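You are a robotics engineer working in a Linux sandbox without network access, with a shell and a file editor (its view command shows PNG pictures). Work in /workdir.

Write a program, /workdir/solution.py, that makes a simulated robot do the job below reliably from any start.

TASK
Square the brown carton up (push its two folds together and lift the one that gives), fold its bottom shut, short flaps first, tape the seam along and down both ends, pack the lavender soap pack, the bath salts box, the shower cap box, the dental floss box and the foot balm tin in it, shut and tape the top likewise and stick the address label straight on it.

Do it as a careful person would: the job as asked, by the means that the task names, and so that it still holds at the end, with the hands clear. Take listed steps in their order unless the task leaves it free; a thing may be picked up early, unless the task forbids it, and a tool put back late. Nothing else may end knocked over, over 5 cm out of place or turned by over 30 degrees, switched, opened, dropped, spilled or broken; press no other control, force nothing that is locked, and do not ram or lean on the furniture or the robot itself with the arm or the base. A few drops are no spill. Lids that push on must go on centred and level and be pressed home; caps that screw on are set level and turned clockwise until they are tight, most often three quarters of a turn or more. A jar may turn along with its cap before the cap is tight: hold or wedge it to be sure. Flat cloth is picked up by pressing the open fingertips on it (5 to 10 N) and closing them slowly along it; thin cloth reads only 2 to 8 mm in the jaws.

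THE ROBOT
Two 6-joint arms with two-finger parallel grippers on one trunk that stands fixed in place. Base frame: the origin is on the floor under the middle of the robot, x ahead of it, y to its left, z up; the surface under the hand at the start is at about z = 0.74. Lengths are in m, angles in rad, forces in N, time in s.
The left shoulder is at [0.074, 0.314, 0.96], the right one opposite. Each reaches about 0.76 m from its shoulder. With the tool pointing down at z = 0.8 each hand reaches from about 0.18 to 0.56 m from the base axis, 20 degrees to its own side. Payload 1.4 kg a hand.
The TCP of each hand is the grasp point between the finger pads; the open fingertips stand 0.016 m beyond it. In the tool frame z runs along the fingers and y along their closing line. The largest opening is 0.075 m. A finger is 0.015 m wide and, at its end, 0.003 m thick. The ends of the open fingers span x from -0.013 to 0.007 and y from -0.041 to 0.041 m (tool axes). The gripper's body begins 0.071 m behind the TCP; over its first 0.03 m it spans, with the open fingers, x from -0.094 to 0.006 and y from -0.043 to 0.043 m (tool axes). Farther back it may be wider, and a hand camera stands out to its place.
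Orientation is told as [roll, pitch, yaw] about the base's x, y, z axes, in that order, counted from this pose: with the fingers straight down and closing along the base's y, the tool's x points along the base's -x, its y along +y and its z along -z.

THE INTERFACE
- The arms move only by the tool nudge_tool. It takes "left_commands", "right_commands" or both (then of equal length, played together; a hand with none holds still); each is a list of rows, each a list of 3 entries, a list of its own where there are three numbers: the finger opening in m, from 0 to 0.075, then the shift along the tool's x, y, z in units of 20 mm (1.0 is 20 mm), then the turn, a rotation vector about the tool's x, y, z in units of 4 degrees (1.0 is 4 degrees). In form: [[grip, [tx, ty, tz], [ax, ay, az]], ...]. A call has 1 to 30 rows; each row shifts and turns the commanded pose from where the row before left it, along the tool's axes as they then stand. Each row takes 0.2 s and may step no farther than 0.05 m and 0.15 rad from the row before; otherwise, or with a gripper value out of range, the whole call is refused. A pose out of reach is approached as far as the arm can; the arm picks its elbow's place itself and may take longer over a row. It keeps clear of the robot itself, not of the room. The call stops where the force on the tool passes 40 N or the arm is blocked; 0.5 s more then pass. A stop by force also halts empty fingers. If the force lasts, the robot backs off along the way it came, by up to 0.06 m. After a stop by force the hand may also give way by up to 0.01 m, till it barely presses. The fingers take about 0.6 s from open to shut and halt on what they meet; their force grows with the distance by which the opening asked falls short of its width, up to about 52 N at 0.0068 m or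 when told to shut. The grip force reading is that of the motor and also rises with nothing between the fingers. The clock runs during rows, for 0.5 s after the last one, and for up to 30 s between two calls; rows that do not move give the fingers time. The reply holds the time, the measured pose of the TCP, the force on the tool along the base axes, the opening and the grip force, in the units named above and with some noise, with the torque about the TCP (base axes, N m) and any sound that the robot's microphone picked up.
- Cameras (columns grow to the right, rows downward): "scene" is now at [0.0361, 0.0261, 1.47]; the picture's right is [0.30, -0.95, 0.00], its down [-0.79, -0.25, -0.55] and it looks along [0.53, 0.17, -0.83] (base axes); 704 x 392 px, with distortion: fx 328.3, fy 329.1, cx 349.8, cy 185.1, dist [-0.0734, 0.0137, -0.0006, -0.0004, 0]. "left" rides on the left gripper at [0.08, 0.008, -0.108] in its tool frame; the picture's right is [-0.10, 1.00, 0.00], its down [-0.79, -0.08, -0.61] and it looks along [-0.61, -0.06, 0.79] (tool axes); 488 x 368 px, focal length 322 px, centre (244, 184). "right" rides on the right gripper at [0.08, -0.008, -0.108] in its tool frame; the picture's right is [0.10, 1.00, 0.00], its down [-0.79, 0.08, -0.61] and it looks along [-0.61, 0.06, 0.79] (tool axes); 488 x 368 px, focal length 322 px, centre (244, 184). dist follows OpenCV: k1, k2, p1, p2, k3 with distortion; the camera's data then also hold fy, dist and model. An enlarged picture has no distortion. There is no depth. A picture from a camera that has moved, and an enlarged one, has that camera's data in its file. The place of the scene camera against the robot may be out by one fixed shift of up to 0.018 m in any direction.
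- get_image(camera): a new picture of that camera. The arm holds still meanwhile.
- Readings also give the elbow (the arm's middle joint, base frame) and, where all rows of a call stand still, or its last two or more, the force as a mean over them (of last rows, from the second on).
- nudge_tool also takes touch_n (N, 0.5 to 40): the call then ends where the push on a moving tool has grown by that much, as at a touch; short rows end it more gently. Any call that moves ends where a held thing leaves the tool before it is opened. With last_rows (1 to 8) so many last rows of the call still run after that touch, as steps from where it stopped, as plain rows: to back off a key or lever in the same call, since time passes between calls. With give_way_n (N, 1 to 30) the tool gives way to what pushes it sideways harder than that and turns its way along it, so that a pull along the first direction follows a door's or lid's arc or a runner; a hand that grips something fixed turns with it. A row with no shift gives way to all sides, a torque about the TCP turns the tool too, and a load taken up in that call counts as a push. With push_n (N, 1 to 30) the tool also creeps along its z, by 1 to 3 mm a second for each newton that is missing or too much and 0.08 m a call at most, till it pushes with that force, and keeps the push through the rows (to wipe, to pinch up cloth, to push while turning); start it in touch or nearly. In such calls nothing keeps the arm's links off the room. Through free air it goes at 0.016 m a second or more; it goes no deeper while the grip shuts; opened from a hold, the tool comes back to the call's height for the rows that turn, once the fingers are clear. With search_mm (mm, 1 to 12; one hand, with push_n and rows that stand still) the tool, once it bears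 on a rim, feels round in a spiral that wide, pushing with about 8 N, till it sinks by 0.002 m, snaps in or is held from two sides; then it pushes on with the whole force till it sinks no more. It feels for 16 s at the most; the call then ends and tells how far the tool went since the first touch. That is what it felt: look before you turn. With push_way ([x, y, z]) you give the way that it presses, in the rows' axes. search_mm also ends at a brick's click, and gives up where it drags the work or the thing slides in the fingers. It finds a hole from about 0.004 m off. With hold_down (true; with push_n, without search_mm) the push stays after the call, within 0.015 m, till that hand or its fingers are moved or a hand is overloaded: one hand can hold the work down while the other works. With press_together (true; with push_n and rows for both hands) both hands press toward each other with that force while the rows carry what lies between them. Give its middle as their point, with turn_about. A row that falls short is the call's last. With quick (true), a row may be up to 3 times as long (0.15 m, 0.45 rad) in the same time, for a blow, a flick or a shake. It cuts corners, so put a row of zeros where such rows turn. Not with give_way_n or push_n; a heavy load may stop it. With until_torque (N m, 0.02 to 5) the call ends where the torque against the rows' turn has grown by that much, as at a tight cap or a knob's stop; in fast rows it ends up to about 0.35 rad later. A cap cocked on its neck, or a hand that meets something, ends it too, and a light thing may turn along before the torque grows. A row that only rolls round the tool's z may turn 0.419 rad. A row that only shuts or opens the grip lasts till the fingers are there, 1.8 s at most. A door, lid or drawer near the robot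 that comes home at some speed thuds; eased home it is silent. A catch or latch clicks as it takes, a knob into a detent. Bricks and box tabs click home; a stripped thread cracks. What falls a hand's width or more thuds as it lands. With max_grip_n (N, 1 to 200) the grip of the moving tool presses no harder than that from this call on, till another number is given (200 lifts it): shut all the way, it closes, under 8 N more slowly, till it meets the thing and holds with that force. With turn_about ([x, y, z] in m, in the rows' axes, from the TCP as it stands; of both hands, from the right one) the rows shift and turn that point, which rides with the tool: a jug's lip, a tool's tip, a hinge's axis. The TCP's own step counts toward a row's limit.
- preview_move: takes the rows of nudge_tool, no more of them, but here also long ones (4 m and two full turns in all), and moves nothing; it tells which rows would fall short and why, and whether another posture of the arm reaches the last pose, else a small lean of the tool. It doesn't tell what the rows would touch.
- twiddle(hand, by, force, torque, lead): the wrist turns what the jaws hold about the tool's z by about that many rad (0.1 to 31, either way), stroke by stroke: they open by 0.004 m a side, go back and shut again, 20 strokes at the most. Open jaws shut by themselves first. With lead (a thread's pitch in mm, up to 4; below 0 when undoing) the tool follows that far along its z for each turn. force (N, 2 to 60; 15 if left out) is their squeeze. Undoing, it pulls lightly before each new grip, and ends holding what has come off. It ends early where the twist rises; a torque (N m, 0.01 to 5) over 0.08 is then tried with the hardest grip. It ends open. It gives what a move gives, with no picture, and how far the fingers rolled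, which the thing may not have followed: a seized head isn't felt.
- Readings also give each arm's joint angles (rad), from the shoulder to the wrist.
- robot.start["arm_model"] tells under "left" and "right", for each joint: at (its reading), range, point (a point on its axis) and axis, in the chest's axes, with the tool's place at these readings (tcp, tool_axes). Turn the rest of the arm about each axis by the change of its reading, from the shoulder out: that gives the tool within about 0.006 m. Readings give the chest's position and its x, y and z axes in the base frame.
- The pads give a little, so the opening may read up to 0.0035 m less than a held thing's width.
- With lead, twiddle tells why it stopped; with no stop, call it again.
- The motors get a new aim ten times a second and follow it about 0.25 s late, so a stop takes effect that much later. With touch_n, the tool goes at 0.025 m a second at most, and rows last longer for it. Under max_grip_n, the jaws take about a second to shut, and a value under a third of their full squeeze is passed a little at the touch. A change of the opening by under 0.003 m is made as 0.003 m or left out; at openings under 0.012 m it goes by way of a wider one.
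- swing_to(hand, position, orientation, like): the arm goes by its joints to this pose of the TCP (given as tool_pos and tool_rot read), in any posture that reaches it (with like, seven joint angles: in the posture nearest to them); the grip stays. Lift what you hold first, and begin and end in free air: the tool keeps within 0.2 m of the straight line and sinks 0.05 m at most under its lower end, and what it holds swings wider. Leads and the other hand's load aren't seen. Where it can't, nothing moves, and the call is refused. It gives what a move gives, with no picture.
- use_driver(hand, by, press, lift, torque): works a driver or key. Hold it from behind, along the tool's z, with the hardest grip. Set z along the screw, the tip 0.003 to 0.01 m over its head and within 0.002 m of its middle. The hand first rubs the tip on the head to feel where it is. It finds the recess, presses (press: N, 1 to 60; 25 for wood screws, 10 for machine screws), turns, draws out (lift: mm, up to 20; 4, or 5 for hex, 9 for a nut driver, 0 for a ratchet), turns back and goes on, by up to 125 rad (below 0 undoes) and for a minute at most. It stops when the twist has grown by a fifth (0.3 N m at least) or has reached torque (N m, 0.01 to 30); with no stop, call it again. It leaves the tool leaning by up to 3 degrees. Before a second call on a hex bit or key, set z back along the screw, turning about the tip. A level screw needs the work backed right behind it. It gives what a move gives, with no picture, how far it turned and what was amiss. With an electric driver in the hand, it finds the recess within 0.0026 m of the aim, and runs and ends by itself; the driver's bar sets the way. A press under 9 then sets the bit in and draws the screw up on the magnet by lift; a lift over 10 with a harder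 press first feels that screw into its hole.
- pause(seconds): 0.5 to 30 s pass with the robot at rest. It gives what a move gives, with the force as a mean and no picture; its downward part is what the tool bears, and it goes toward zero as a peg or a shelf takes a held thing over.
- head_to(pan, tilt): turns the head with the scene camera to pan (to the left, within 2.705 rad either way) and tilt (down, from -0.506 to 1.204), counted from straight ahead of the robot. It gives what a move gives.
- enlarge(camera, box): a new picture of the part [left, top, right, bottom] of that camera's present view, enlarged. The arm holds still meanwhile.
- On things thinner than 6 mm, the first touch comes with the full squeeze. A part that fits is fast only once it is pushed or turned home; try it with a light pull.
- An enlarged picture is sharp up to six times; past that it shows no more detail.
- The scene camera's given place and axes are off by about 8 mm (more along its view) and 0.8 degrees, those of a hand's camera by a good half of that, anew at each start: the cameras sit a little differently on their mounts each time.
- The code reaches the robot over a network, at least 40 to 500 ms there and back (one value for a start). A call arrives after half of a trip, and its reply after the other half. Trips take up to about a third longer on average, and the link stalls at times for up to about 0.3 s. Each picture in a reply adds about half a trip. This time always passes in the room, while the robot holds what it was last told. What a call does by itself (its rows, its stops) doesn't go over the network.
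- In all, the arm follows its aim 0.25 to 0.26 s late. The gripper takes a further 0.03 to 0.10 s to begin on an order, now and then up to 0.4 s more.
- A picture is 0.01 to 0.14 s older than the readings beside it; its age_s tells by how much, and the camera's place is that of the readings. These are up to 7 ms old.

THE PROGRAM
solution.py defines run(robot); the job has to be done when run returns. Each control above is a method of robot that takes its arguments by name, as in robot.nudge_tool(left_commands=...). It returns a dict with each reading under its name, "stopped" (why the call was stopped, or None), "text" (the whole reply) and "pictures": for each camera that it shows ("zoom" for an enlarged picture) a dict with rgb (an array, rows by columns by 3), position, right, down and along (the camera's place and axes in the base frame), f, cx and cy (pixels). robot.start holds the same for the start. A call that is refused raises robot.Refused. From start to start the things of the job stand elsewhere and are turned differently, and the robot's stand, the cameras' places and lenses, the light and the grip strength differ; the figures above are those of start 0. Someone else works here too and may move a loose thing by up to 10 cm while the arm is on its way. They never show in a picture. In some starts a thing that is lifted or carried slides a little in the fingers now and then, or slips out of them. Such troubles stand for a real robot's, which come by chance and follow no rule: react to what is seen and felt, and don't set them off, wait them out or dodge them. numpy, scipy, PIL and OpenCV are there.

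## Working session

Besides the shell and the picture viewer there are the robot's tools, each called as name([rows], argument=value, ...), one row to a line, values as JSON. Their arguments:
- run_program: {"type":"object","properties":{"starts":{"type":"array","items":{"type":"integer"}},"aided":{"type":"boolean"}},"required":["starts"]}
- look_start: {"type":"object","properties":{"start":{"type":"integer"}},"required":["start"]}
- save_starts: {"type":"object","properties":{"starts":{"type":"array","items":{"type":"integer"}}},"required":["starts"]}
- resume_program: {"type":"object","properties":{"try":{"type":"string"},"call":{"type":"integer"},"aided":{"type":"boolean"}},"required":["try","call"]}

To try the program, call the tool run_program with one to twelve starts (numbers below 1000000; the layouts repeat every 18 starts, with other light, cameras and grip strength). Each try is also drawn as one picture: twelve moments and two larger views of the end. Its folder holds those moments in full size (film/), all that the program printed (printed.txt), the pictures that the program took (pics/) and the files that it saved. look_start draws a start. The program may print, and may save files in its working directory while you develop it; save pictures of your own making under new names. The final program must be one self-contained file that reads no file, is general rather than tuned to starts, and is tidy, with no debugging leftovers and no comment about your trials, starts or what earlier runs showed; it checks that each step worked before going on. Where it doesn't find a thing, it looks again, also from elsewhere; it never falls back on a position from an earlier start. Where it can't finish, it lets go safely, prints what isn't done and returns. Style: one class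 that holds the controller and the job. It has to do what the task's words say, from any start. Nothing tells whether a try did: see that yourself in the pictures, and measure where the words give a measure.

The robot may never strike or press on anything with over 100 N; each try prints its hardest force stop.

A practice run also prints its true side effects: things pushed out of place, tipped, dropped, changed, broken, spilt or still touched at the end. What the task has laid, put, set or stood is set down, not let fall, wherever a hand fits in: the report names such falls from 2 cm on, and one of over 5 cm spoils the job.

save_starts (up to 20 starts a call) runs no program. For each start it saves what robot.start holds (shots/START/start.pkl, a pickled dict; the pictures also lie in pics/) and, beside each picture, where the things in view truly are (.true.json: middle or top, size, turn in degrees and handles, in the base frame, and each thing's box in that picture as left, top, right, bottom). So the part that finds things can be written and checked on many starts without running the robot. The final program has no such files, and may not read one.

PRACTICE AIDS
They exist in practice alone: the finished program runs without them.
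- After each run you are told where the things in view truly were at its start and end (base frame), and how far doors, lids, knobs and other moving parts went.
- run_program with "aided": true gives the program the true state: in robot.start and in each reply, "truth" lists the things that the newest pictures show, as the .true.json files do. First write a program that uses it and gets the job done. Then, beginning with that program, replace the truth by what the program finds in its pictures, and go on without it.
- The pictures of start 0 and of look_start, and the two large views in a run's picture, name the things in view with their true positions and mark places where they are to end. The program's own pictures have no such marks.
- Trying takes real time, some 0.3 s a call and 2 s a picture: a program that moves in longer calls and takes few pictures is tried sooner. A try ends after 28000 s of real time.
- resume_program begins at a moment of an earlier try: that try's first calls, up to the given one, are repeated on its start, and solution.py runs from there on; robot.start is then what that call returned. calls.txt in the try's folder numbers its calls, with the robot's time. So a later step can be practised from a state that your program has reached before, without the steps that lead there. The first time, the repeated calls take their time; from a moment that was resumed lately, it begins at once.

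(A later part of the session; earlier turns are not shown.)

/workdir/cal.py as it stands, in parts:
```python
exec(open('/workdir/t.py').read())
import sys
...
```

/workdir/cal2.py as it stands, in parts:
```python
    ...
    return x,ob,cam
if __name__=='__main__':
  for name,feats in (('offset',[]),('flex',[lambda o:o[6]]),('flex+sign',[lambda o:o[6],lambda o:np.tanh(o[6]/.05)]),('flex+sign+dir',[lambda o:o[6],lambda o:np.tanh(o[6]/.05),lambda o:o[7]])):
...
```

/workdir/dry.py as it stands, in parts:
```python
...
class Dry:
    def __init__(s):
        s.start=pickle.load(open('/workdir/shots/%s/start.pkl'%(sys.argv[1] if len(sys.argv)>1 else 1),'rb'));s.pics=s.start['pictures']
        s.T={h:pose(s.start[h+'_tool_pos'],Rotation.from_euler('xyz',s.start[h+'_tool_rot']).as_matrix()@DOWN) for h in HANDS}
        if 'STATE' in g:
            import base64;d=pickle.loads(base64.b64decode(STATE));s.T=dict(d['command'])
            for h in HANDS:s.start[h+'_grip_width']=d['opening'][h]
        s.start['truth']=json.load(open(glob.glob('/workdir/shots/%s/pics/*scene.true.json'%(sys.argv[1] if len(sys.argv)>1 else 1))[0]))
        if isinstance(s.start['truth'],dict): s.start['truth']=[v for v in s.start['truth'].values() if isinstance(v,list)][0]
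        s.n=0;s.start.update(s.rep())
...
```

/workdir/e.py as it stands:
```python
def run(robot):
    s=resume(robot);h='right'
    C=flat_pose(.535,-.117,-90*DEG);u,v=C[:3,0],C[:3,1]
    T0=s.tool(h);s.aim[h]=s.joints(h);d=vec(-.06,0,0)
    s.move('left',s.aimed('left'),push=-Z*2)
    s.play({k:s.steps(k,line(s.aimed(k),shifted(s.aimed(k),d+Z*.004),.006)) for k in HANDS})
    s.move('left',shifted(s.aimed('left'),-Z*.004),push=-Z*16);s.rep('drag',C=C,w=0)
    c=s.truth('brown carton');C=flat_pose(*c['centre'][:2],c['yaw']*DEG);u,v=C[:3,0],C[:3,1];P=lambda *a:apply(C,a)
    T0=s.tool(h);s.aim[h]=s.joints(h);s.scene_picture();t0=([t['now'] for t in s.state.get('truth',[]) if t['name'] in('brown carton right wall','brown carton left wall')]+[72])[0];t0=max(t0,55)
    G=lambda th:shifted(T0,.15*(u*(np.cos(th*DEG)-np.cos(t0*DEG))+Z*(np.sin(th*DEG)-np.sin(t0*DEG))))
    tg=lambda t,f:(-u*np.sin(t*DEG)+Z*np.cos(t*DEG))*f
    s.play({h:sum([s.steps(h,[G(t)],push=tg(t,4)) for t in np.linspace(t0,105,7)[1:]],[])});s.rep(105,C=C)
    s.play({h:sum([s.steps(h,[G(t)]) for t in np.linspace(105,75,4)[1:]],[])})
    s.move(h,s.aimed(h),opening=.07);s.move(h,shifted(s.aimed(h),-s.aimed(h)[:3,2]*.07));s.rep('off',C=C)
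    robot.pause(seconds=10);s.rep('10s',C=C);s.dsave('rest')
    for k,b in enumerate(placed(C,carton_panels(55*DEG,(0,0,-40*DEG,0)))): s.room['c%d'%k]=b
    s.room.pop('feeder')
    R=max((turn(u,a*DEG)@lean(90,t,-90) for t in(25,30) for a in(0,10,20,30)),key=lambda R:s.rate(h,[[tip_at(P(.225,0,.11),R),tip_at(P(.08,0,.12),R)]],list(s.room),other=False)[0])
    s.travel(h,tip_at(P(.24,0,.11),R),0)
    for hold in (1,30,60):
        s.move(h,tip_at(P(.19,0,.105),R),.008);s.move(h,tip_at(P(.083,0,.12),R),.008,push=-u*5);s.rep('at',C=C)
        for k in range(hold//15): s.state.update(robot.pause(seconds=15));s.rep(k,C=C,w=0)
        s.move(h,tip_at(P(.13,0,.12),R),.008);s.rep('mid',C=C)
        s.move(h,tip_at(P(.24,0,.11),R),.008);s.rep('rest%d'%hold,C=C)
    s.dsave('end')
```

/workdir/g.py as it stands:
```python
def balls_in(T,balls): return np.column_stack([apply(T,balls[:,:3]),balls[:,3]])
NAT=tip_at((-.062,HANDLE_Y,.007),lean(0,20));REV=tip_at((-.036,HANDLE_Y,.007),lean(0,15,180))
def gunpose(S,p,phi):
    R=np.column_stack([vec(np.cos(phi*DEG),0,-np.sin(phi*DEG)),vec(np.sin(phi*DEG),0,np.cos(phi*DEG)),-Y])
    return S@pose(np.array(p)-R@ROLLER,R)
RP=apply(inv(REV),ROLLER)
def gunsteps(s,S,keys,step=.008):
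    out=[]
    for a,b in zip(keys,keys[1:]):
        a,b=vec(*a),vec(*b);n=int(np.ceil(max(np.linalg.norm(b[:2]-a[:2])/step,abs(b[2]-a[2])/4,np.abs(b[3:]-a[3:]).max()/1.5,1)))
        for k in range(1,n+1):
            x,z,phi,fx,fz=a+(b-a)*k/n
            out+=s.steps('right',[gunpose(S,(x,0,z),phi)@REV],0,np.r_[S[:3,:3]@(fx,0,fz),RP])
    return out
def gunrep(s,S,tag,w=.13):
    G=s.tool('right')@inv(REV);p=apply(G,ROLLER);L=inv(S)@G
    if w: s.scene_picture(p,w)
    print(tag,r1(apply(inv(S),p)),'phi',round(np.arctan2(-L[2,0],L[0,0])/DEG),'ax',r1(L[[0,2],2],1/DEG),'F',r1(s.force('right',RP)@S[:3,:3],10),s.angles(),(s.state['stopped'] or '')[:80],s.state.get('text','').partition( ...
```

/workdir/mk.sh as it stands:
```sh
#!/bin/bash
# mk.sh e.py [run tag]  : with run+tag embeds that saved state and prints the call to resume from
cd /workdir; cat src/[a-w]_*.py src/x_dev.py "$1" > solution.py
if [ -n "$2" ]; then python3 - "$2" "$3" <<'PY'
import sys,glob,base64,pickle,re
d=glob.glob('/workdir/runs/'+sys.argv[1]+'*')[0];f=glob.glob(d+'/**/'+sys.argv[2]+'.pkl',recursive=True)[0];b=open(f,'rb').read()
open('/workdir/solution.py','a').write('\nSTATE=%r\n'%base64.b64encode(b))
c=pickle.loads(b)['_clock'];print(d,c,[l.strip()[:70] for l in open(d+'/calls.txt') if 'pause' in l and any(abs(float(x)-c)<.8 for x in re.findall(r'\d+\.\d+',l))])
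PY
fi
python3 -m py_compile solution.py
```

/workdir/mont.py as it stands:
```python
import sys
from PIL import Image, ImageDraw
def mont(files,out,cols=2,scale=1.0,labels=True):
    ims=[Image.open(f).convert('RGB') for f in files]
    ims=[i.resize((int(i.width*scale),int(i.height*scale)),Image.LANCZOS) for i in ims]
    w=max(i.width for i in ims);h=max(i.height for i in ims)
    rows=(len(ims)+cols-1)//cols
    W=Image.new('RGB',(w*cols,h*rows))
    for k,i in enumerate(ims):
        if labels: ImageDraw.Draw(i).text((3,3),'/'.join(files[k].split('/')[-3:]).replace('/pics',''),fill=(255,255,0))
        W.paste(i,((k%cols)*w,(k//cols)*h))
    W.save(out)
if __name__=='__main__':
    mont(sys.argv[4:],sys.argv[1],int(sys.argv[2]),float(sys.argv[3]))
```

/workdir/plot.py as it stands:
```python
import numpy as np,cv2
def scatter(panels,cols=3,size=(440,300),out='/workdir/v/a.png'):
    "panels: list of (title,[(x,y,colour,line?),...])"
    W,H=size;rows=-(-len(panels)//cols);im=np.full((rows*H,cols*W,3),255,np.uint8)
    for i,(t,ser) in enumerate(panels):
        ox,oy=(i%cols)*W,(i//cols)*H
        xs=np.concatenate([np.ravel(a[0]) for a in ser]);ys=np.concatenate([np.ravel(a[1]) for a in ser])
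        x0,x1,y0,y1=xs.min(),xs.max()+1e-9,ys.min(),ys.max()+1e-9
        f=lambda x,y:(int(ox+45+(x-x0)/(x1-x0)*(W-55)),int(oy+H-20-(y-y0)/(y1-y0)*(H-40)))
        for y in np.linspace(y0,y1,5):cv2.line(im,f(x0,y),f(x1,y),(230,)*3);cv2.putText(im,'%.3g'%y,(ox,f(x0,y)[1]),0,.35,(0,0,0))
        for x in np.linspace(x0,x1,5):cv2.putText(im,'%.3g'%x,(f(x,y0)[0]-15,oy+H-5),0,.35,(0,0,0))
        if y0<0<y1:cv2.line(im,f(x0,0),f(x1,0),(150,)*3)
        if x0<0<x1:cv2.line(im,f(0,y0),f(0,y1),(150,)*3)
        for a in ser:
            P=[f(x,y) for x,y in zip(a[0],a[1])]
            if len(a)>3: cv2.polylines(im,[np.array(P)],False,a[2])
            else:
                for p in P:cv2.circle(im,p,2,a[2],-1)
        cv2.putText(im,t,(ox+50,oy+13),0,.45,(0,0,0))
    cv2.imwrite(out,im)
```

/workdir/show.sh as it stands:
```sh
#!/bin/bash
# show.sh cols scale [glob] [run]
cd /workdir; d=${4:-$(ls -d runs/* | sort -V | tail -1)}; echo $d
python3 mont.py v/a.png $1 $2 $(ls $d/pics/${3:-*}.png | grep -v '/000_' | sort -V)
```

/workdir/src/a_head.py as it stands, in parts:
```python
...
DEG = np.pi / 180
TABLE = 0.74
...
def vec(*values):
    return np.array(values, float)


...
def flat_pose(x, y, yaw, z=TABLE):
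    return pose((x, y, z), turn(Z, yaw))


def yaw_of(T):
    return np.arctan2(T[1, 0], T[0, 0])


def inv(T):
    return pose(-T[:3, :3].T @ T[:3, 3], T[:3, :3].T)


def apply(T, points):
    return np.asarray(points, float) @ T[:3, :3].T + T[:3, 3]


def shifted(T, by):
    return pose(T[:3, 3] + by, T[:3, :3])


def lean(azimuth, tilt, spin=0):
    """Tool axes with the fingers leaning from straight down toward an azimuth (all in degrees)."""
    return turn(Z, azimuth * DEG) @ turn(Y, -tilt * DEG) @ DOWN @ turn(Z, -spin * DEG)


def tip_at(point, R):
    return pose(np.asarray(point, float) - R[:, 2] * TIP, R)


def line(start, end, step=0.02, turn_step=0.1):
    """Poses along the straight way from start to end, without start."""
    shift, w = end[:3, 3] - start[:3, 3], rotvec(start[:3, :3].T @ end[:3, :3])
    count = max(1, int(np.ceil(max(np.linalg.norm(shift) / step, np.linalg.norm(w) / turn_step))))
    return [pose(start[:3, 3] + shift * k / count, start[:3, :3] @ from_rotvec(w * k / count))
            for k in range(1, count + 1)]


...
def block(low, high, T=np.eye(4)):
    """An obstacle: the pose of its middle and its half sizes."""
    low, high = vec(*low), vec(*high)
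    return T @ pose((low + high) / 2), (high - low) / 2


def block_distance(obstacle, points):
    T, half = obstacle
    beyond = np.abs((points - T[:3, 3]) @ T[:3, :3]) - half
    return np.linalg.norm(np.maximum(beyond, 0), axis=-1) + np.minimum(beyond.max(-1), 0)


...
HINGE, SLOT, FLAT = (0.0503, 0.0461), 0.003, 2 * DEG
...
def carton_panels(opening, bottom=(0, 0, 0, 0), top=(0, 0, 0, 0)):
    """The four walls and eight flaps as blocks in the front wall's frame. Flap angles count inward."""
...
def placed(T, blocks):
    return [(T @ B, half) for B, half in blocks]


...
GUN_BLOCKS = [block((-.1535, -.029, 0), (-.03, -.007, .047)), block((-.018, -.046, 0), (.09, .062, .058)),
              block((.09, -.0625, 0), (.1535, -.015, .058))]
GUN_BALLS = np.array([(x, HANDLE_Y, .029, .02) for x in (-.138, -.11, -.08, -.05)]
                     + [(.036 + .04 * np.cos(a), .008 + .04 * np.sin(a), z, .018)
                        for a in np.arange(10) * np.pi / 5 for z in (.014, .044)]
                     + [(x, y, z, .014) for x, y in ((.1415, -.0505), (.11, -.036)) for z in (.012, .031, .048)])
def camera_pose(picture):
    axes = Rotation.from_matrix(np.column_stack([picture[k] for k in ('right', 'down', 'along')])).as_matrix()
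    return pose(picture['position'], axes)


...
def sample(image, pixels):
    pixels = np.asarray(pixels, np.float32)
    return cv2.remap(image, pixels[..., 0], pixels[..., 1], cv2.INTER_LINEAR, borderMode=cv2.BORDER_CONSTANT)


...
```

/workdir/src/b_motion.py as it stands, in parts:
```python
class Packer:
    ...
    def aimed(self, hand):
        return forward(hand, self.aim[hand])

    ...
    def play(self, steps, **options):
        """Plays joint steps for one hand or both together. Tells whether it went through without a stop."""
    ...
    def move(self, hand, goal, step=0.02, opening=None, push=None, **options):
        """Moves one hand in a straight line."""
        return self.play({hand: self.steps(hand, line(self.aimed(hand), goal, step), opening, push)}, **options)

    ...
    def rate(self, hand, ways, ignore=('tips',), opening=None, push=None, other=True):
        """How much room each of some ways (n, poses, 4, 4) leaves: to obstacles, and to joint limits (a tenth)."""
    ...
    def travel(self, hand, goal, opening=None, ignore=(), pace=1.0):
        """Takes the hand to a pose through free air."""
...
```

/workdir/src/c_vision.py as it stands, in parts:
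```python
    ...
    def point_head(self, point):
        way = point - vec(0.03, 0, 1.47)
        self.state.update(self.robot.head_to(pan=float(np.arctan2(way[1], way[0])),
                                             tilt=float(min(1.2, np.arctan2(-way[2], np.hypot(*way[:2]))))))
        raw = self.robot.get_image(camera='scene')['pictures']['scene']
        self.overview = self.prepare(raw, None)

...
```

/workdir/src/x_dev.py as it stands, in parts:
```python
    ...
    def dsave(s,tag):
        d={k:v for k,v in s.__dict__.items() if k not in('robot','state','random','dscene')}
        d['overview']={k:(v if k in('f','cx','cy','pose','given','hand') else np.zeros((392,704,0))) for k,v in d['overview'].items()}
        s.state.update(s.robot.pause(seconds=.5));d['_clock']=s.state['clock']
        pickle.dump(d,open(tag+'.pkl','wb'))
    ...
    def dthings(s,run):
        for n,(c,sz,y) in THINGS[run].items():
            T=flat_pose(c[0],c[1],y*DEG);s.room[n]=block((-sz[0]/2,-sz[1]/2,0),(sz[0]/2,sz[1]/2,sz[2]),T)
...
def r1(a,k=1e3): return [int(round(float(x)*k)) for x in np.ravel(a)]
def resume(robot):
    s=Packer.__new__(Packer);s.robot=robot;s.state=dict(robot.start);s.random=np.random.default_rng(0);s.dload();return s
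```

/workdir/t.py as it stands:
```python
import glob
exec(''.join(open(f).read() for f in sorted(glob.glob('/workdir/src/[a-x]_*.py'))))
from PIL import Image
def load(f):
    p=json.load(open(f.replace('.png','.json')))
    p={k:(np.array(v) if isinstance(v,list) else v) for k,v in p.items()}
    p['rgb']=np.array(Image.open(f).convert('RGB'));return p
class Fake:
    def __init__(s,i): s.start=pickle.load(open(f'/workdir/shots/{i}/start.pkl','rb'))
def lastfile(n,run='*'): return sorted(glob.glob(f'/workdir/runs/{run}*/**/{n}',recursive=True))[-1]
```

```bash
cd /workdir
cat > top.py <<'E'
exec(open('/workdir/t.py').read())
def truth(i):
    t=json.load(open(glob.glob(f'/workdir/shots/{i}/pics/*scene.true.json')[0]))
    if isinstance(t,dict): t=[v for v in t.values() if isinstance(v,list)][0]
    return {x['name']:x for x in t}
def topview(p,res=.004,x0=.1,x1=.9,y0=-.85,y1=.6,z=TABLE):
    xs,ys=np.arange(x1,x0,-res),np.arange(y1,y0,-res)
    P=np.stack(np.broadcast_arrays(xs[:,None],ys[None],z),-1)
    c=apply(inv(camera_pose(p)),P);x,y=c[...,0]/c[...,2],c[...,1]/c[...,2];r2=x*x+y*y
    d=p.get('dist');d=np.zeros(5) if d is None else d
    k=1+d[0]*r2+d[1]*r2*r2
    px=np.stack([p['cx']+p['f']*x*k,p['cy']+p.get('fy',p['f'])*y*k],-1)-.5
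    return sample(p['rgb'],px)
if __name__=='__main__':
    tiles=[]
    for i in range(18):
        im=topview(Fake(i).start['pictures']['scene']);im=(255*(im/255)**.6).astype(np.uint8).copy()
        for x in np.arange(.2,.9,.1): cv2.line(im,(0,int((.9-x)/.004)),(6,int((.9-x)/.004)),(255,255,0))
        for y in (.3,0,-.3,-.6): cv2.line(im,(int((.6-y)/.004),193),(int((.6-y)/.004),200),(255,255,0))
        cv2.putText(im,str(i),(10,20),0,.6,(255,0,0),2);tiles.append(im)
        t=truth(i);f=lambda n:(' '.join(f"{v*1e3:.0f}" for v in t[n]['centre'][:2])+f" {t[n]['yaw']:.0f}") if n in t else '-'
        print(i,'C',f('brown carton'),'| L',f('address label'),'| G',f('blue tape gun'),'| goods ymin',min([round(t[n]['centre'][1]*1e3) for n in t if n.split()[-1] in('pack','box','tin')] or [0]))
    tiles+=[tiles[0]*0]*2
    Image.fromarray(np.vstack([np.hstack(tiles[k:k+4]) for k in range(0,20,4)])).save('/workdir/v/a.png')
E
python3 top.py
```

```text
0 C - | L - | G 476 -358 10 | goods ymin 205
1 C 517 -131 -85 | L 692 -280 -90 | G 556 -496 14 | goods ymin 59
2 C 298 84 -95 | L - | G 399 -349 28 | goods ymin 286
3 C 379 23 -77 | L 731 -111 -102 | G - | goods ymin 247
4 C - | L - | G - | goods ymin 90
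5 C - | L - | G 504 -464 -10 | goods ymin 112
6 C - | L 251 -619 -135 | G - | goods ymin -180
7 C 426 39 -92 | L 635 -202 -69 | G 433 -408 -7 | goods ymin 226
8 C 451 -115 7 | L - | G - | goods ymin 115
9 C 390 -9 -94 | L 591 -138 -92 | G - | goods ymin 201
10 C 374 -124 -95 | L 603 -290 -91 | G - | goods ymin 47
11 C 370 -54 -74 | L 625 -309 -89 | G - | goods ymin 81
12 C 492 17 -113 | L 671 -206 -61 | G - | goods ymin 158
13 C 428 -110 -103 | L 665 -236 -117 | G - | goods ymin 66
14 C 429 -108 -83 | L 651 -292 -56 | G - | goods ymin 64
15 C - | L 768 -33 -59 | G - | goods ymin 262
16 C - | L 700 -255 -90 | G - | goods ymin 117
17 C 325 -104 -97 | L 574 -249 -71 | G - | goods ymin 92
```

View /workdir/v/a.png

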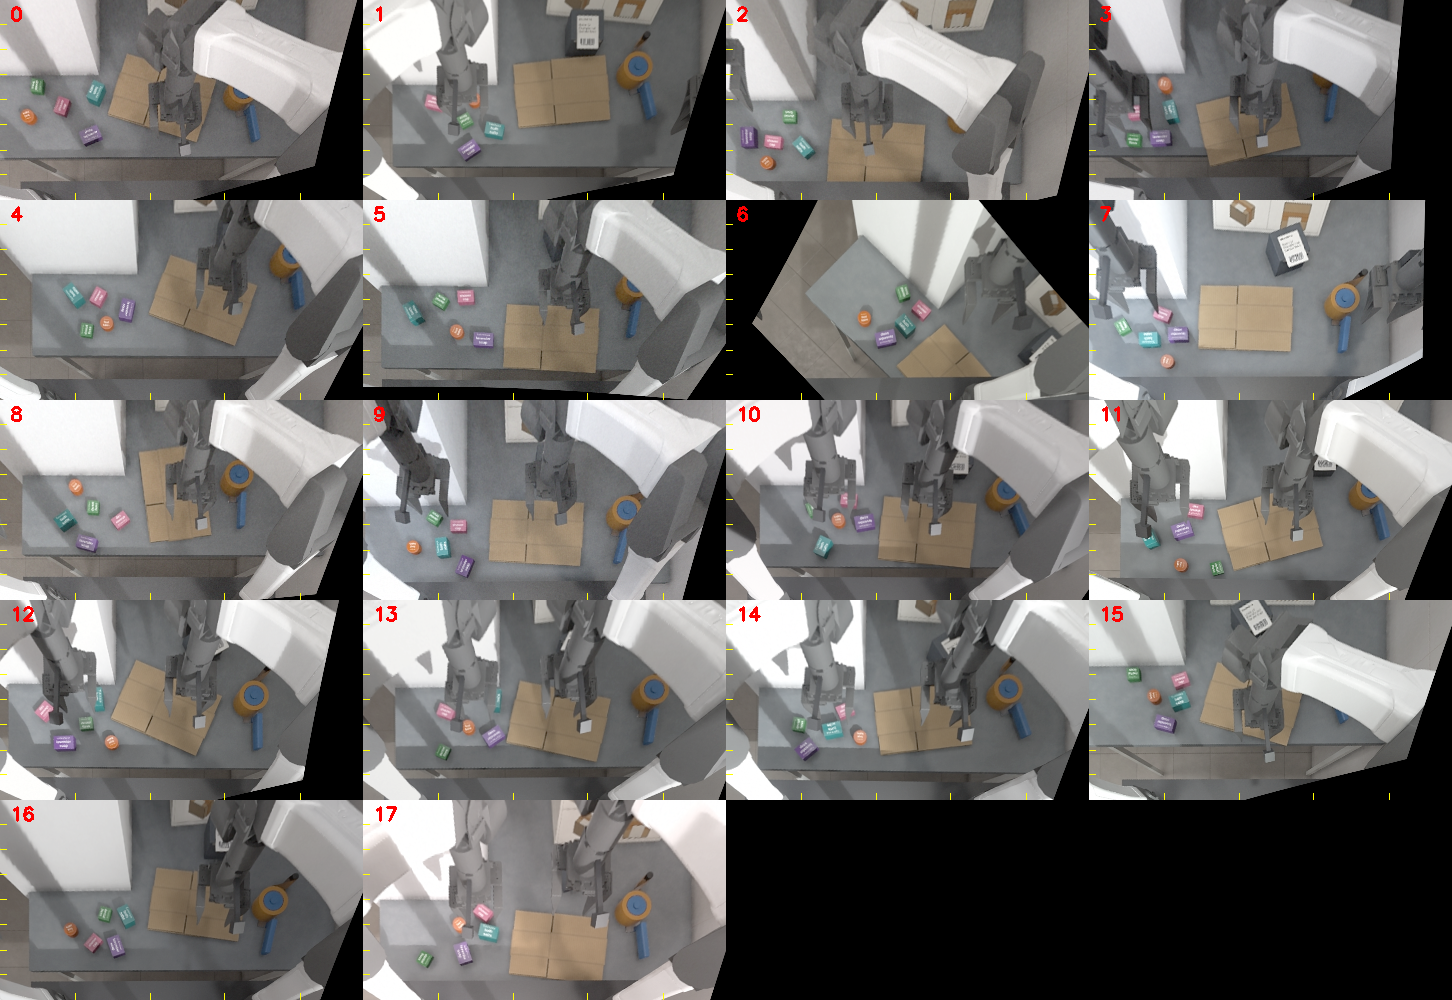

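```bash
cd /workdir && cat >> g.py <<'E'
def take(s,G,g,h='right'):
    for k,b in enumerate(placed(G,GUN_BLOCKS)): s.room['g%d'%k]=b
    s.travel(h,shifted(G@g,.075*Z),.06);s.move(h,G@g,.015)
    s.play({h:[(s.aim[h],0,None)]*2},max_grip_n=200);s.opening[h]=0
    for k in range(3): del s.room['g%d'%k]
    s.held[h]=balls_in(inv(g),GUN_BALLS);s.load[h]=np.r_[0,0,3.4,apply(inv(g),(.02,0,.028))]
    s.move(h,shifted(G@g,.09*Z),.015)
def getgun(s,home,xr=(.3,.6),yr=(-.66,-.4),edge=.25):
    h='right';s.room.pop('gun',0)
    rng=s.random;P=[flat_pose(rng.uniform(*xr),rng.uniform(*yr),rng.uniform(-2.2,2.2)) for _ in range(1500)]
    sc=np.minimum(s.rate(h,[[p@NAT,shifted(p@NAT,.06*Z)] for p in P],opening=.06),s.rate(h,[[p@REV,shifted(p@REV,.06*Z)] for p in P],opening=.06))
    for i,p in enumerate(P):
        c=apply(p,GUN_BALLS[:,:3]);sc[i]=min([sc[i],(c[:,0]-edge).min()]+[(block_distance(o,c)-GUN_BALLS[:,3]).min() for n,o in s.room.items() if n!='table'])
    park=P[sc.argmax()];print('!park',r1(park[:2,3]),yaw_of(park)/DEG,sc.max())
    take(s,home,NAT)
    s.travel(h,shifted(park@NAT,.05*Z));s.move(h,shifted(park@NAT,.002*Z),.01);s.load[h]=None;s.move(h,park@NAT)
    s.play({h:[(s.aim[h],.06,None)]*2});s.held[h]=None;s.move(h,shifted(park@NAT,.08*Z))
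    take(s,park,REV);return park
E
cat g.py > e.py; cat >> e.py <<'E'
def run(robot):
    s=resume(robot);h='right';S=C=s.carton=flat_pose(.475,-.125,-91*DEG)
    for k,b in enumerate(placed(C,carton_panels(61*DEG,(0,0,-40*DEG,0)))): s.room['c%d'%k]=b
    s.room['feeder']=block((-.08,-.08,0),(.08,.08,.08),flat_pose(.72,-.235,0))
    s.move(h,shifted(s.aimed(h),vec(0,-.03,.08)))
    getgun(s,flat_pose(.556,-.496,14*DEG))
    def w(a,d,phi,f,off=0):
        e,n=vec(np.cos(a*DEG),np.sin(a*DEG)),vec(np.sin(a*DEG),-np.cos(a*DEG))
        return (*(vec(.11,.0035)+d*e+(.0155+off)*n),phi,*(-f*n))
    keys=[w(61,.09,130,0,.03),w(61,.09,130,0),w(78,.09,120,2),w(95,.09,110,2.5),w(111,.09,100,3),w(111,.09,100,6),w(111,.12,100,6),w(111,.15,100,4),
          (.06,.158,105,-1,-2),(.05,.159,110,-1,-5),(.012,.159,115,-1,-5),(.012,.159,135,-1,-4),(.012,.159,150,-1,-4),(.012,.163,162,-3,-3),(-.02,.19,150,0,0)]
    s.travel(h,gunpose(S,(keys[0][0],0,keys[0][1]),keys[0][2])@REV);s.point_head(vec(.45,-.2,.88));s.dsave('t0')
    for a,b in ((0,2),(2,5),(5,6),(6,7),(7,9),(9,10),(10,11),(11,12),(12,13),(13,14)):
        s.play({h:gunsteps(s,S,keys[a:b+1])});gunrep(s,S,str(b),.11)
        if b in(10,): s.dsave('t%d'%b)
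E
./mk.sh e.py 044 end; python3 dry.py 1
```

```text
/workdir/runs/044_start1 305.7 ['107 305.7 s pause']
dry ok 25 calls ['!park [401, -438] 59.97513860943201 0.033683508458550955']
```

resume_program(try="044_start1", call=107, aided=true)

```text
start 1: the program ran to its end; ended at 374 s after 39 calls; force stops 0; side effects: pc carton front bottom is still touched; pc gun is still touched; pc carton right bottom is still touched; picture: runs/045_start1/film.png
truly, at the start (base frame, m): brown carton middle [0.517, -0.131, 0.742], turned -85.0 degrees; lavender soap pack middle [0.289, 0.158, 0.754], turned -56.0 degrees; brown carton inside top [0.473, -0.135, 0.818], turned -85.0 degrees; bath salts box middle [0.363, 0.059, 0.759], turned -101.0 degrees; shower cap box middle [0.474, 0.295, 0.751], turned 76.0 degrees; dental floss box middle [0.406, 0.175, 0.75], turned 119.0 degrees; foot balm tin middle [0.486, 0.14, 0.752], turned 167.0 degrees; address label middle [0.692, -0.28, 0.815], turned -90.0 degrees; brown carton left bottom flap middle [0.429, -0.103, 0.748], turned to 0.0 degrees (shut 90.0, open 0.0); brown carton right bottom flap middle [0.448, -0.323, 0.744], turned to -0.0 degrees (shut 90.0, open 0.0); brown carton front bottom flap middle [0.428, -0.139, 0.742], turned to 0.0 degrees (shut 90.0, open 0.0); brown carton back bottom flap middle [0.441, -0.288, 0.751], turned to 0.0 degrees (shut 90.0, open 0.0); brown carton left wall middle [0.514, -0.096, 0.748], turned to 2.0 degrees (shut 90.0, open 0.0); blue tape gun middle [0.556, -0.496, 0.769], turned 14.0 degrees; brown carton left top flap middle [0.599, -0.089, 0.748], turned to 0.0 degrees (shut 90.0, open 0.0); brown carton back wall middle [0.53, -0.281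, 0.751], turned to 178.0 degrees (shut 90.0, open 0.0)
truly, at the end (base frame, m): brown carton middle [0.475, -0.125, 0.742], turned -91.0 degrees; lavender soap pack middle [0.289, 0.158, 0.754], turned -56.0 degrees; brown carton inside top [0.43, -0.124, 0.818], turned -91.0 degrees; bath salts box middle [0.363, 0.059, 0.759], turned -101.0 degrees; shower cap box middle [0.474, 0.295, 0.751], turned 76.0 degrees; dental floss box middle [0.406, 0.175, 0.75], turned 119.0 degrees; foot balm tin middle [0.486, 0.14, 0.752], turned 167.0 degrees; address label middle [0.698, -0.235, 0.815], turned -113.0 degrees; brown carton right bottom flap middle [0.389, -0.207, 0.814], turned to -11.6 degrees (shut 90.0, open 0.0); blue tape gun middle [0.477, -0.287, 0.936], turned 83.0 degrees; brown carton front bottom flap middle [0.386, -0.123, 0.742], turned to -0.0 degrees (shut 90.0, open 0.0); brown carton right wall middle [0.473, -0.202, 0.811], turned to 117.4 degrees (shut 90.0, open 0.0); brown carton right top flap middle [0.558, -0.206, 0.812], turned to -4.0 degrees (shut 90.0, open 0.0); brown carton back bottom flap middle [0.396, -0.054, 0.902], turned to -38.2 degrees (shut 90.0, open 0.0); brown carton front top flap middle [0.563, -0.127, 0.742], turned to 0.7 degrees (shut 90.0, open 0.0); brown carton back wall middle [0.476, -0.056, 0.879], turned to 62.6 degrees (shut 90.0, open 0.0)
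truly, parts that move: brown carton left bottom flap turns from 90 (shut) to 0 (open) degrees: 0 at the start, 0 to 0 on the way, -0 at the end; brown carton right bottom flap turns from 90 (shut) to 0 (open) degrees: -0 at the start, -11.6 to 0.2 on the way, -11.6 at the end; brown carton front bottom flap turns from 90 (shut) to 0 (open) degrees: 0 at the start, -1.4 to 0.3 on the way, -0 at the end; brown carton back bottom flap turns from 90 (shut) to 0 (open) degrees: 0 at the start, -67.3 to 0 on the way, -38.2 at the end; brown carton left wall turns from 90 (shut) to 0 (open) degrees: 2 at the start, 2 to 75.7 on the way, 61.5 at the end; brown carton left top flap turns from 90 (shut) to 0 (open) degrees: 0 at the start, 0 to 0 on the way, 0 at the end; brown carton back wall turns from 90 (shut) to 0 (open) degrees: 178 at the start, 62.6 to 178 on the way, 62.6 at the end; brown carton right wall turns from 90 (shut) to 0 (open) degrees: 72.5 at the start, 47.9 to 117.4 on the way, 117.4 at the end
!park [401, -438] 59.97513860943201 0.033683508458550955
2 [134, -8, 88] phi 122 ax [1, 1] F [12, -5, -1] BBF=-38.3 C[475,-125,742]y-91t0 FTF=0.7 RBF=-1.4 RW=83.7  
5 [82, -10, 88] phi 101 ax [1, 2] F [39, 15, -6] BBF=-38.3 C[475,-125,742]y-91t0 FTF=0.7 RBF=-11 RTF=-4 RW=115.7  
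6 [70, -14, 112] phi 101 ax [1, 2] F [38, 10, -1] BBF=-38.3 C[475,-125,742]y-91t0 FTF=0.7 RBF=-11.1 RTF=-4 RW=116  
7 [59, -15, 138] phi 101 ax [1, 2] F [14, 18, -21] BBF=-38.2 C[475,-125,742]y-91t0 FTF=0.7 RBF=-11.1 RTF=-4 RW=116  
9 [69, -31, 115] phi 106 ax [-1, 7] F [8, 18, -15] BBF=-38.2 C[475,-125,742]y-91t0 FTF=0.7 RBF=-10.7 RTF=-4 RW=115.2  
10 [69, -20, 108] phi 105 ax [-5, 6] F [55, 0, 15] BBF=-38.2 C[475,-125,742]y-91t0 FTF=0.7 RBF=-11.4 RTF=-4 RW=116.7  
11 [62, 13, 121] phi 127 ax [-6, 1] F [70, -10, 25] BBF=-38.2 C[475,-125,742]y-91t0 FTF=0.7 RBF=-11.4 RTF=-4 RW=116.8  
12 [57, 29, 129] phi 143 ax [-8, -1] F [76, -7, 25] BBF=-38.2 C[475,-125,742]y-91t0 FTF=0.7 RBF=-11.6 RTF=-4 RW=117.1  
13 [23, 9, 151] phi 160 ax [-2, 0] F [53, -5, 17] BBF=-38.2 C[475,-125,742]y-91t0 FTF=0.7 RBF=-11.6 RTF=-4 RW=117.4  
14 [14, 16, 154] phi 144 ax [-6, 1] F [57, -8, -17] BBF=-38.2 C[475,-125,742]y-91t0 FTF=0.7 RBF=-11.6 RTF=-4 RW=117.4
```

```bash
cd /workdir && ./show.sh 3 0.72 '*zoom*'
```

```text
runs/045_start1
```

View /workdir/v/a.png

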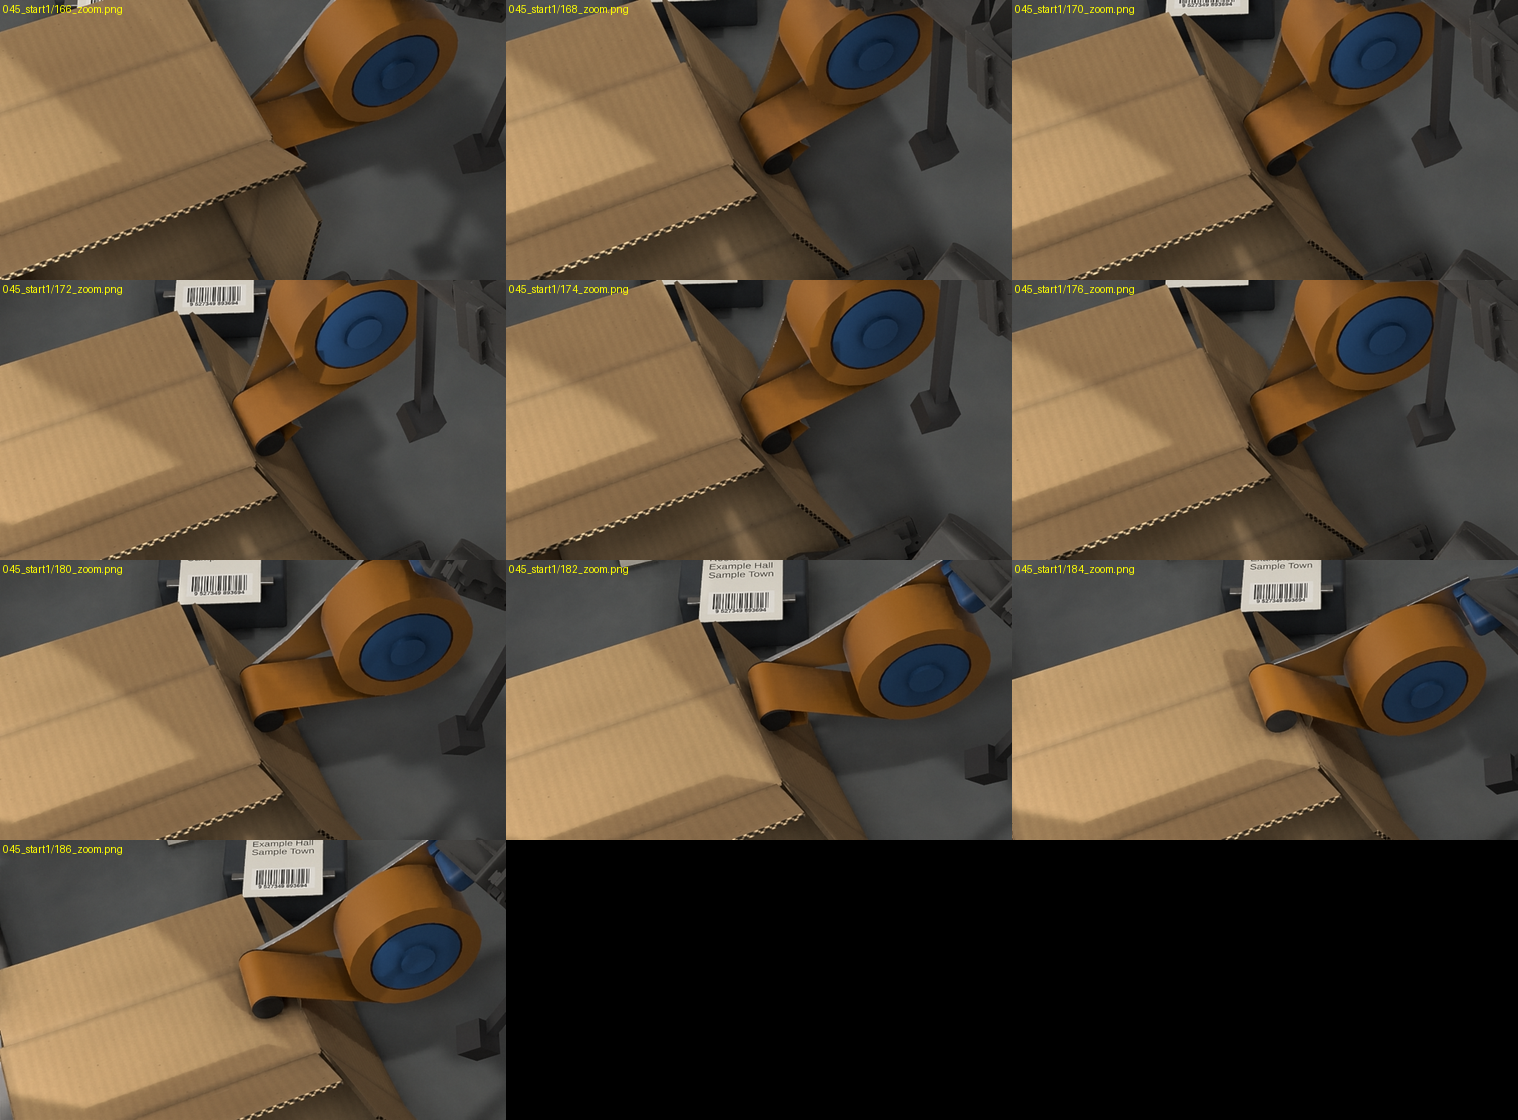

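```bash
cd /workdir && python3 - <<'E'
from PIL import Image
import numpy as np
fs=[168,172,184,186]
o=Image.new('RGB',(1400,1000))
for k,f in enumerate(fs):
    i=Image.open(f'runs/045_start1/pics/{f}_zoom.png').convert('RGB');w,h=i.size
    o.paste(i.crop((230,130,580,380)).resize((700,500),Image.LANCZOS).point(lambda v:min(255,int(255*(v/200)**.7))),(k%2*700,k//2*500))
o.save('v/a.png');print(w,h)
E
```

```text
704 390
```

View /workdir/v/a.png

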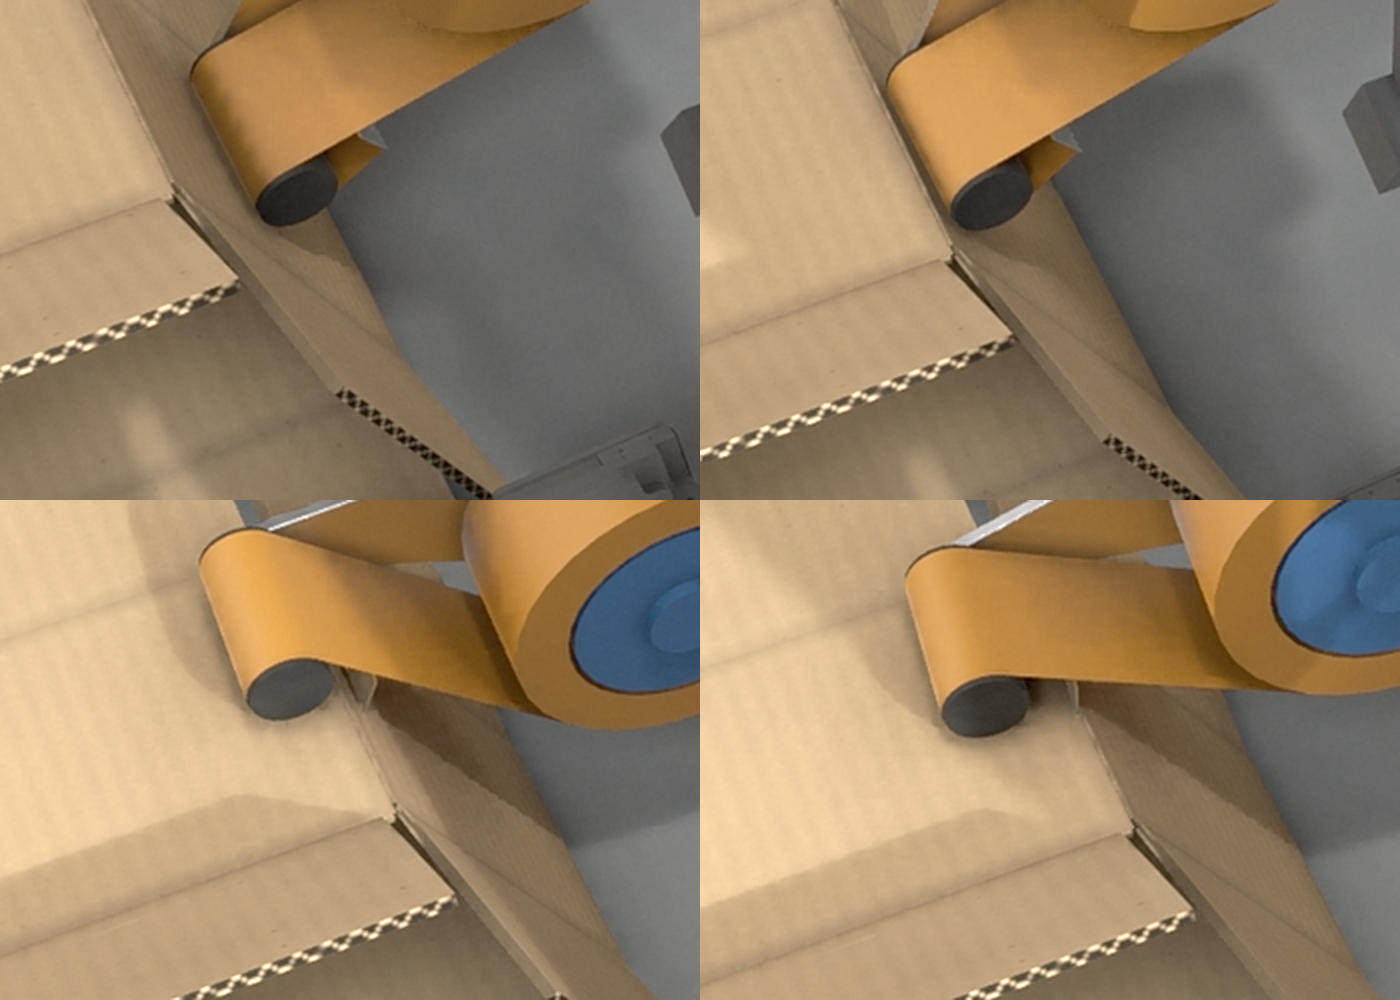

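```bash
cd /workdir
cat g.py > e.py; cat >> e.py <<'E'
def run(robot):
    s=resume(robot);h='right';s.dthings(7);C=s.carton
    for k,b in enumerate(placed(C,carton_panels(FLAT))): s.room['c%d'%k]=b
    getgun(s,flat_pose(.433,-.408,-7*DEG),(.25,.55),(-.55,-.3),.17)
    S=flat_pose(*apply(C,(.15,.0,0))[:2],yaw_of(C));H=.012+.012
    s.travel(h,gunpose(S,(.09,0,.06),85)@REV)
    R=lean(-60,35,0);p=apply(C,(-.08,-.0,.006))
    s.travel('left',tip_at(p+Z*.03,R),0);s.move('left',tip_at(p,R),.005);s.move('left',tip_at(p,R),push=-Z*14)
    s.point_head(vec(.42,-.15,.78));s.dsave('t0')
    keys=[(.09,.06,85,0,0),(.09,H,85,0,0)];x=.09
    s.play({h:gunsteps(s,S,keys)});gunrep(s,S,'touch',0)
    for f in (3,6,10,15):
        s.play({h:gunsteps(s,S,[keys[-1],(x,H,85,0,-f),(x-.035,H,85,0,-f)])});x-=.035;keys.append((x,H,85,0,-f));gunrep(s,S,str(f),.13)
    s.dsave('t1')
    s.play({h:gunsteps(s,S,[keys[-1],(x,H,85,0,0),(x-.01,H+.04,85,0,0)])});gunrep(s,S,'up',.13)
    s.play({h:gunsteps(s,S,[(x-.01,H+.04,85,0,0),(x-.02,H+.09,85,0,0)])});gunrep(s,S,'up',.16)
E
./mk.sh e.py 029 cal; python3 dry.py 7
```

```text
/workdir/runs/029_start7 61.1 ['32 61.1 s pause']
dry ok 24 calls ['!park [296, -399] -85.50498812764118 0.033683508458550955']
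```

resume_program(try="029_start7", call=32, aided=true)

```text
start 7: the program ran to its end; ended at 120 s after 34 calls; force stops 0; side effects: pc carton left is still touched; pc gun is still touched; picture: runs/046_start7/film.png
truly, at the start (base frame, m): brown carton middle [0.426, 0.039, 0.742], turned -92.0 degrees; lavender soap pack middle [0.353, 0.226, 0.754], turned 92.0 degrees; brown carton inside top [0.381, 0.041, 0.818], turned -92.0 degrees; bath salts box middle [0.33, 0.336, 0.759], turned 92.0 degrees; shower cap box middle [0.433, 0.288, 0.751], turned -112.0 degrees; dental floss box middle [0.385, 0.445, 0.75], turned 28.0 degrees; foot balm tin middle [0.248, 0.269, 0.752], turned 164.0 degrees; address label middle [0.635, -0.202, 0.815], turned -69.0 degrees; blue tape gun middle [0.433, -0.408, 0.769], turned -7.0 degrees; brown carton left bottom flap middle [0.342, 0.078, 0.748], turned to 0.0 degrees (shut 90.0, open 0.0); brown carton right bottom flap middle [0.333, -0.142, 0.744], turned to -0.0 degrees (shut 90.0, open 0.0); brown carton left wall middle [0.427, 0.074, 0.748], turned to 2.0 degrees (shut 90.0, open 0.0); brown carton front bottom flap middle [0.337, 0.043, 0.742], turned to 0.0 degrees (shut 90.0, open 0.0); brown carton right wall middle [0.418, -0.146, 0.744], turned to 2.0 degrees (shut 90.0, open 0.0); brown carton back bottom flap middle [0.331, -0.107, 0.751], turned to 0.0 degrees (shut 90.0, open 0.0); brown carton back wall middle [0.419, -0.111, 0.751], turned to 178.0 degrees (shut 90.0, open 0.0)
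truly, at the end (base frame, m): brown carton middle [0.426, 0.039, 0.742], turned -92.0 degrees; lavender soap pack middle [0.353, 0.226, 0.754], turned 92.0 degrees; brown carton inside top [0.381, 0.041, 0.818], turned -92.0 degrees; bath salts box middle [0.33, 0.336, 0.759], turned 92.0 degrees; shower cap box middle [0.433, 0.288, 0.751], turned -112.0 degrees; dental floss box middle [0.385, 0.445, 0.75], turned 28.0 degrees; foot balm tin middle [0.248, 0.269, 0.752], turned 164.0 degrees; address label middle [0.635, -0.202, 0.815], turned -69.0 degrees; brown carton left wall middle [0.427, 0.074, 0.748], turned to 2.0 degrees (shut 90.0, open 0.0); blue tape gun middle [0.421, -0.078, 0.996], turned -99.0 degrees; brown carton left bottom flap middle [0.342, 0.078, 0.748], turned to 0.0 degrees (shut 90.0, open 0.0); brown carton left top flap middle [0.512, 0.071, 0.748], turned to 0.0 degrees (shut 90.0, open 0.0); brown carton front bottom flap middle [0.337, 0.043, 0.742], turned to 0.0 degrees (shut 90.0, open 0.0); brown carton front top flap middle [0.514, 0.035, 0.742], turned to 0.0 degrees (shut 90.0, open 0.0); brown carton back wall middle [0.419, -0.111, 0.751], turned to 178.0 degrees (shut 90.0, open 0.0); brown carton back bottom flap middle [0.331, -0.107, 0.751], turned to 0.0 degrees (shut 90.0, open 0.0)
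truly, parts that move: brown carton left bottom flap turns from 90 (shut) to 0 (open) degrees: 0 at the start, 0 to 0 on the way, 0 at the end; brown carton right bottom flap turns from 90 (shut) to 0 (open) degrees: -0 at the start, -0 to -0 on the way, -0 at the end; brown carton left wall turns from 90 (shut) to 0 (open) degrees: 2 at the start, 2 to 2 on the way, 2 at the end; brown carton front bottom flap turns from 90 (shut) to 0 (open) degrees: 0 at the start, 0 to 0 on the way, 0 at the end; brown carton right wall turns from 90 (shut) to 0 (open) degrees: 2 at the start, 2 to 2 on the way, 2 at the end; brown carton back bottom flap turns from 90 (shut) to 0 (open) degrees: 0 at the start, 0 to 0 on the way, 0 at the end; brown carton back wall turns from 90 (shut) to 0 (open) degrees: 178 at the start, 178 to 178 on the way, 178 at the end; brown carton right top flap turns from 90 (shut) to 0 (open) degrees: -0 at the start, -0 to -0 on the way, -0 at the end
!park [296, -399] -85.50498812764118 0.033683508458550955
touch [90, -6, 19] phi 85 ax [0, 1] F [-4, 4, -14] C[426,39,742]y-92t0 LW=2 RW=2  
3 [60, -6, 18] phi 84 ax [0, 1] F [0, -1, 22] C[426,39,742]y-92t0 LW=2 RW=2  
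6 [30, -6, 17] phi 83 ax [0, 1] F [4, 5, 47] C[426,39,742]y-92t0 LW=2 RW=2  
10 [6, -7, 16] phi 82 ax [-1, 1] F [11, -6, 104] C[426,39,742]y-92t0 LW=2 RW=2  
15 [-7, -7, 15] phi 78 ax [-2, 1] F [18, -1, 165] C[426,39,742]y-92t0 LW=2 RW=2  
up [-54, -2, 57] phi 84 ax [0, 0] F [-1, 12, -13] C[426,39,742]y-92t0 LW=2  
up [-67, -4, 105] phi 84 ax [1, 1] F [-3, 6, -12] C[426,39,742]y-92t0 LW=2
```

```bash
cd /workdir && ./show.sh 3 0.72 '*zoom*'
```

```text
runs/046_start7
```

View /workdir/v/a.png

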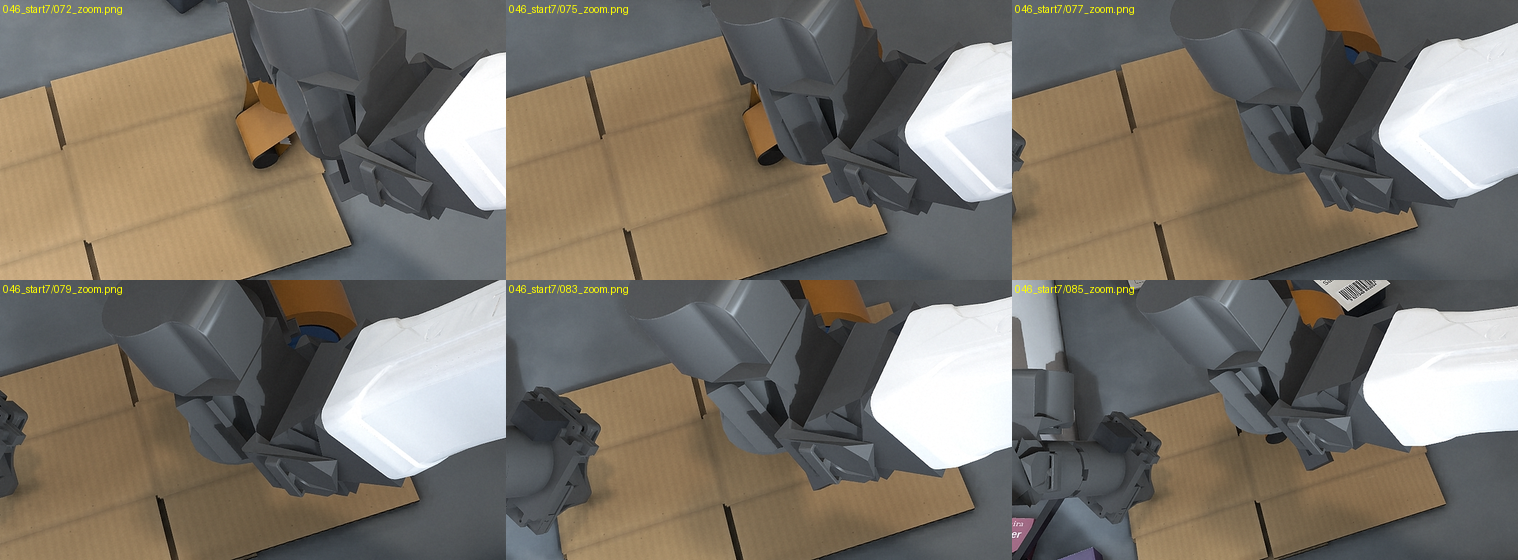

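```bash
cd /workdir && python3 - <<'E'
from PIL import Image
i=Image.open('runs/046_start7/film.png');print(i.size);w,h=i.size
i.crop((0,int(h*.58),w,h)).save('v/a.png')
E
```

```text
(1280, 1000)
```

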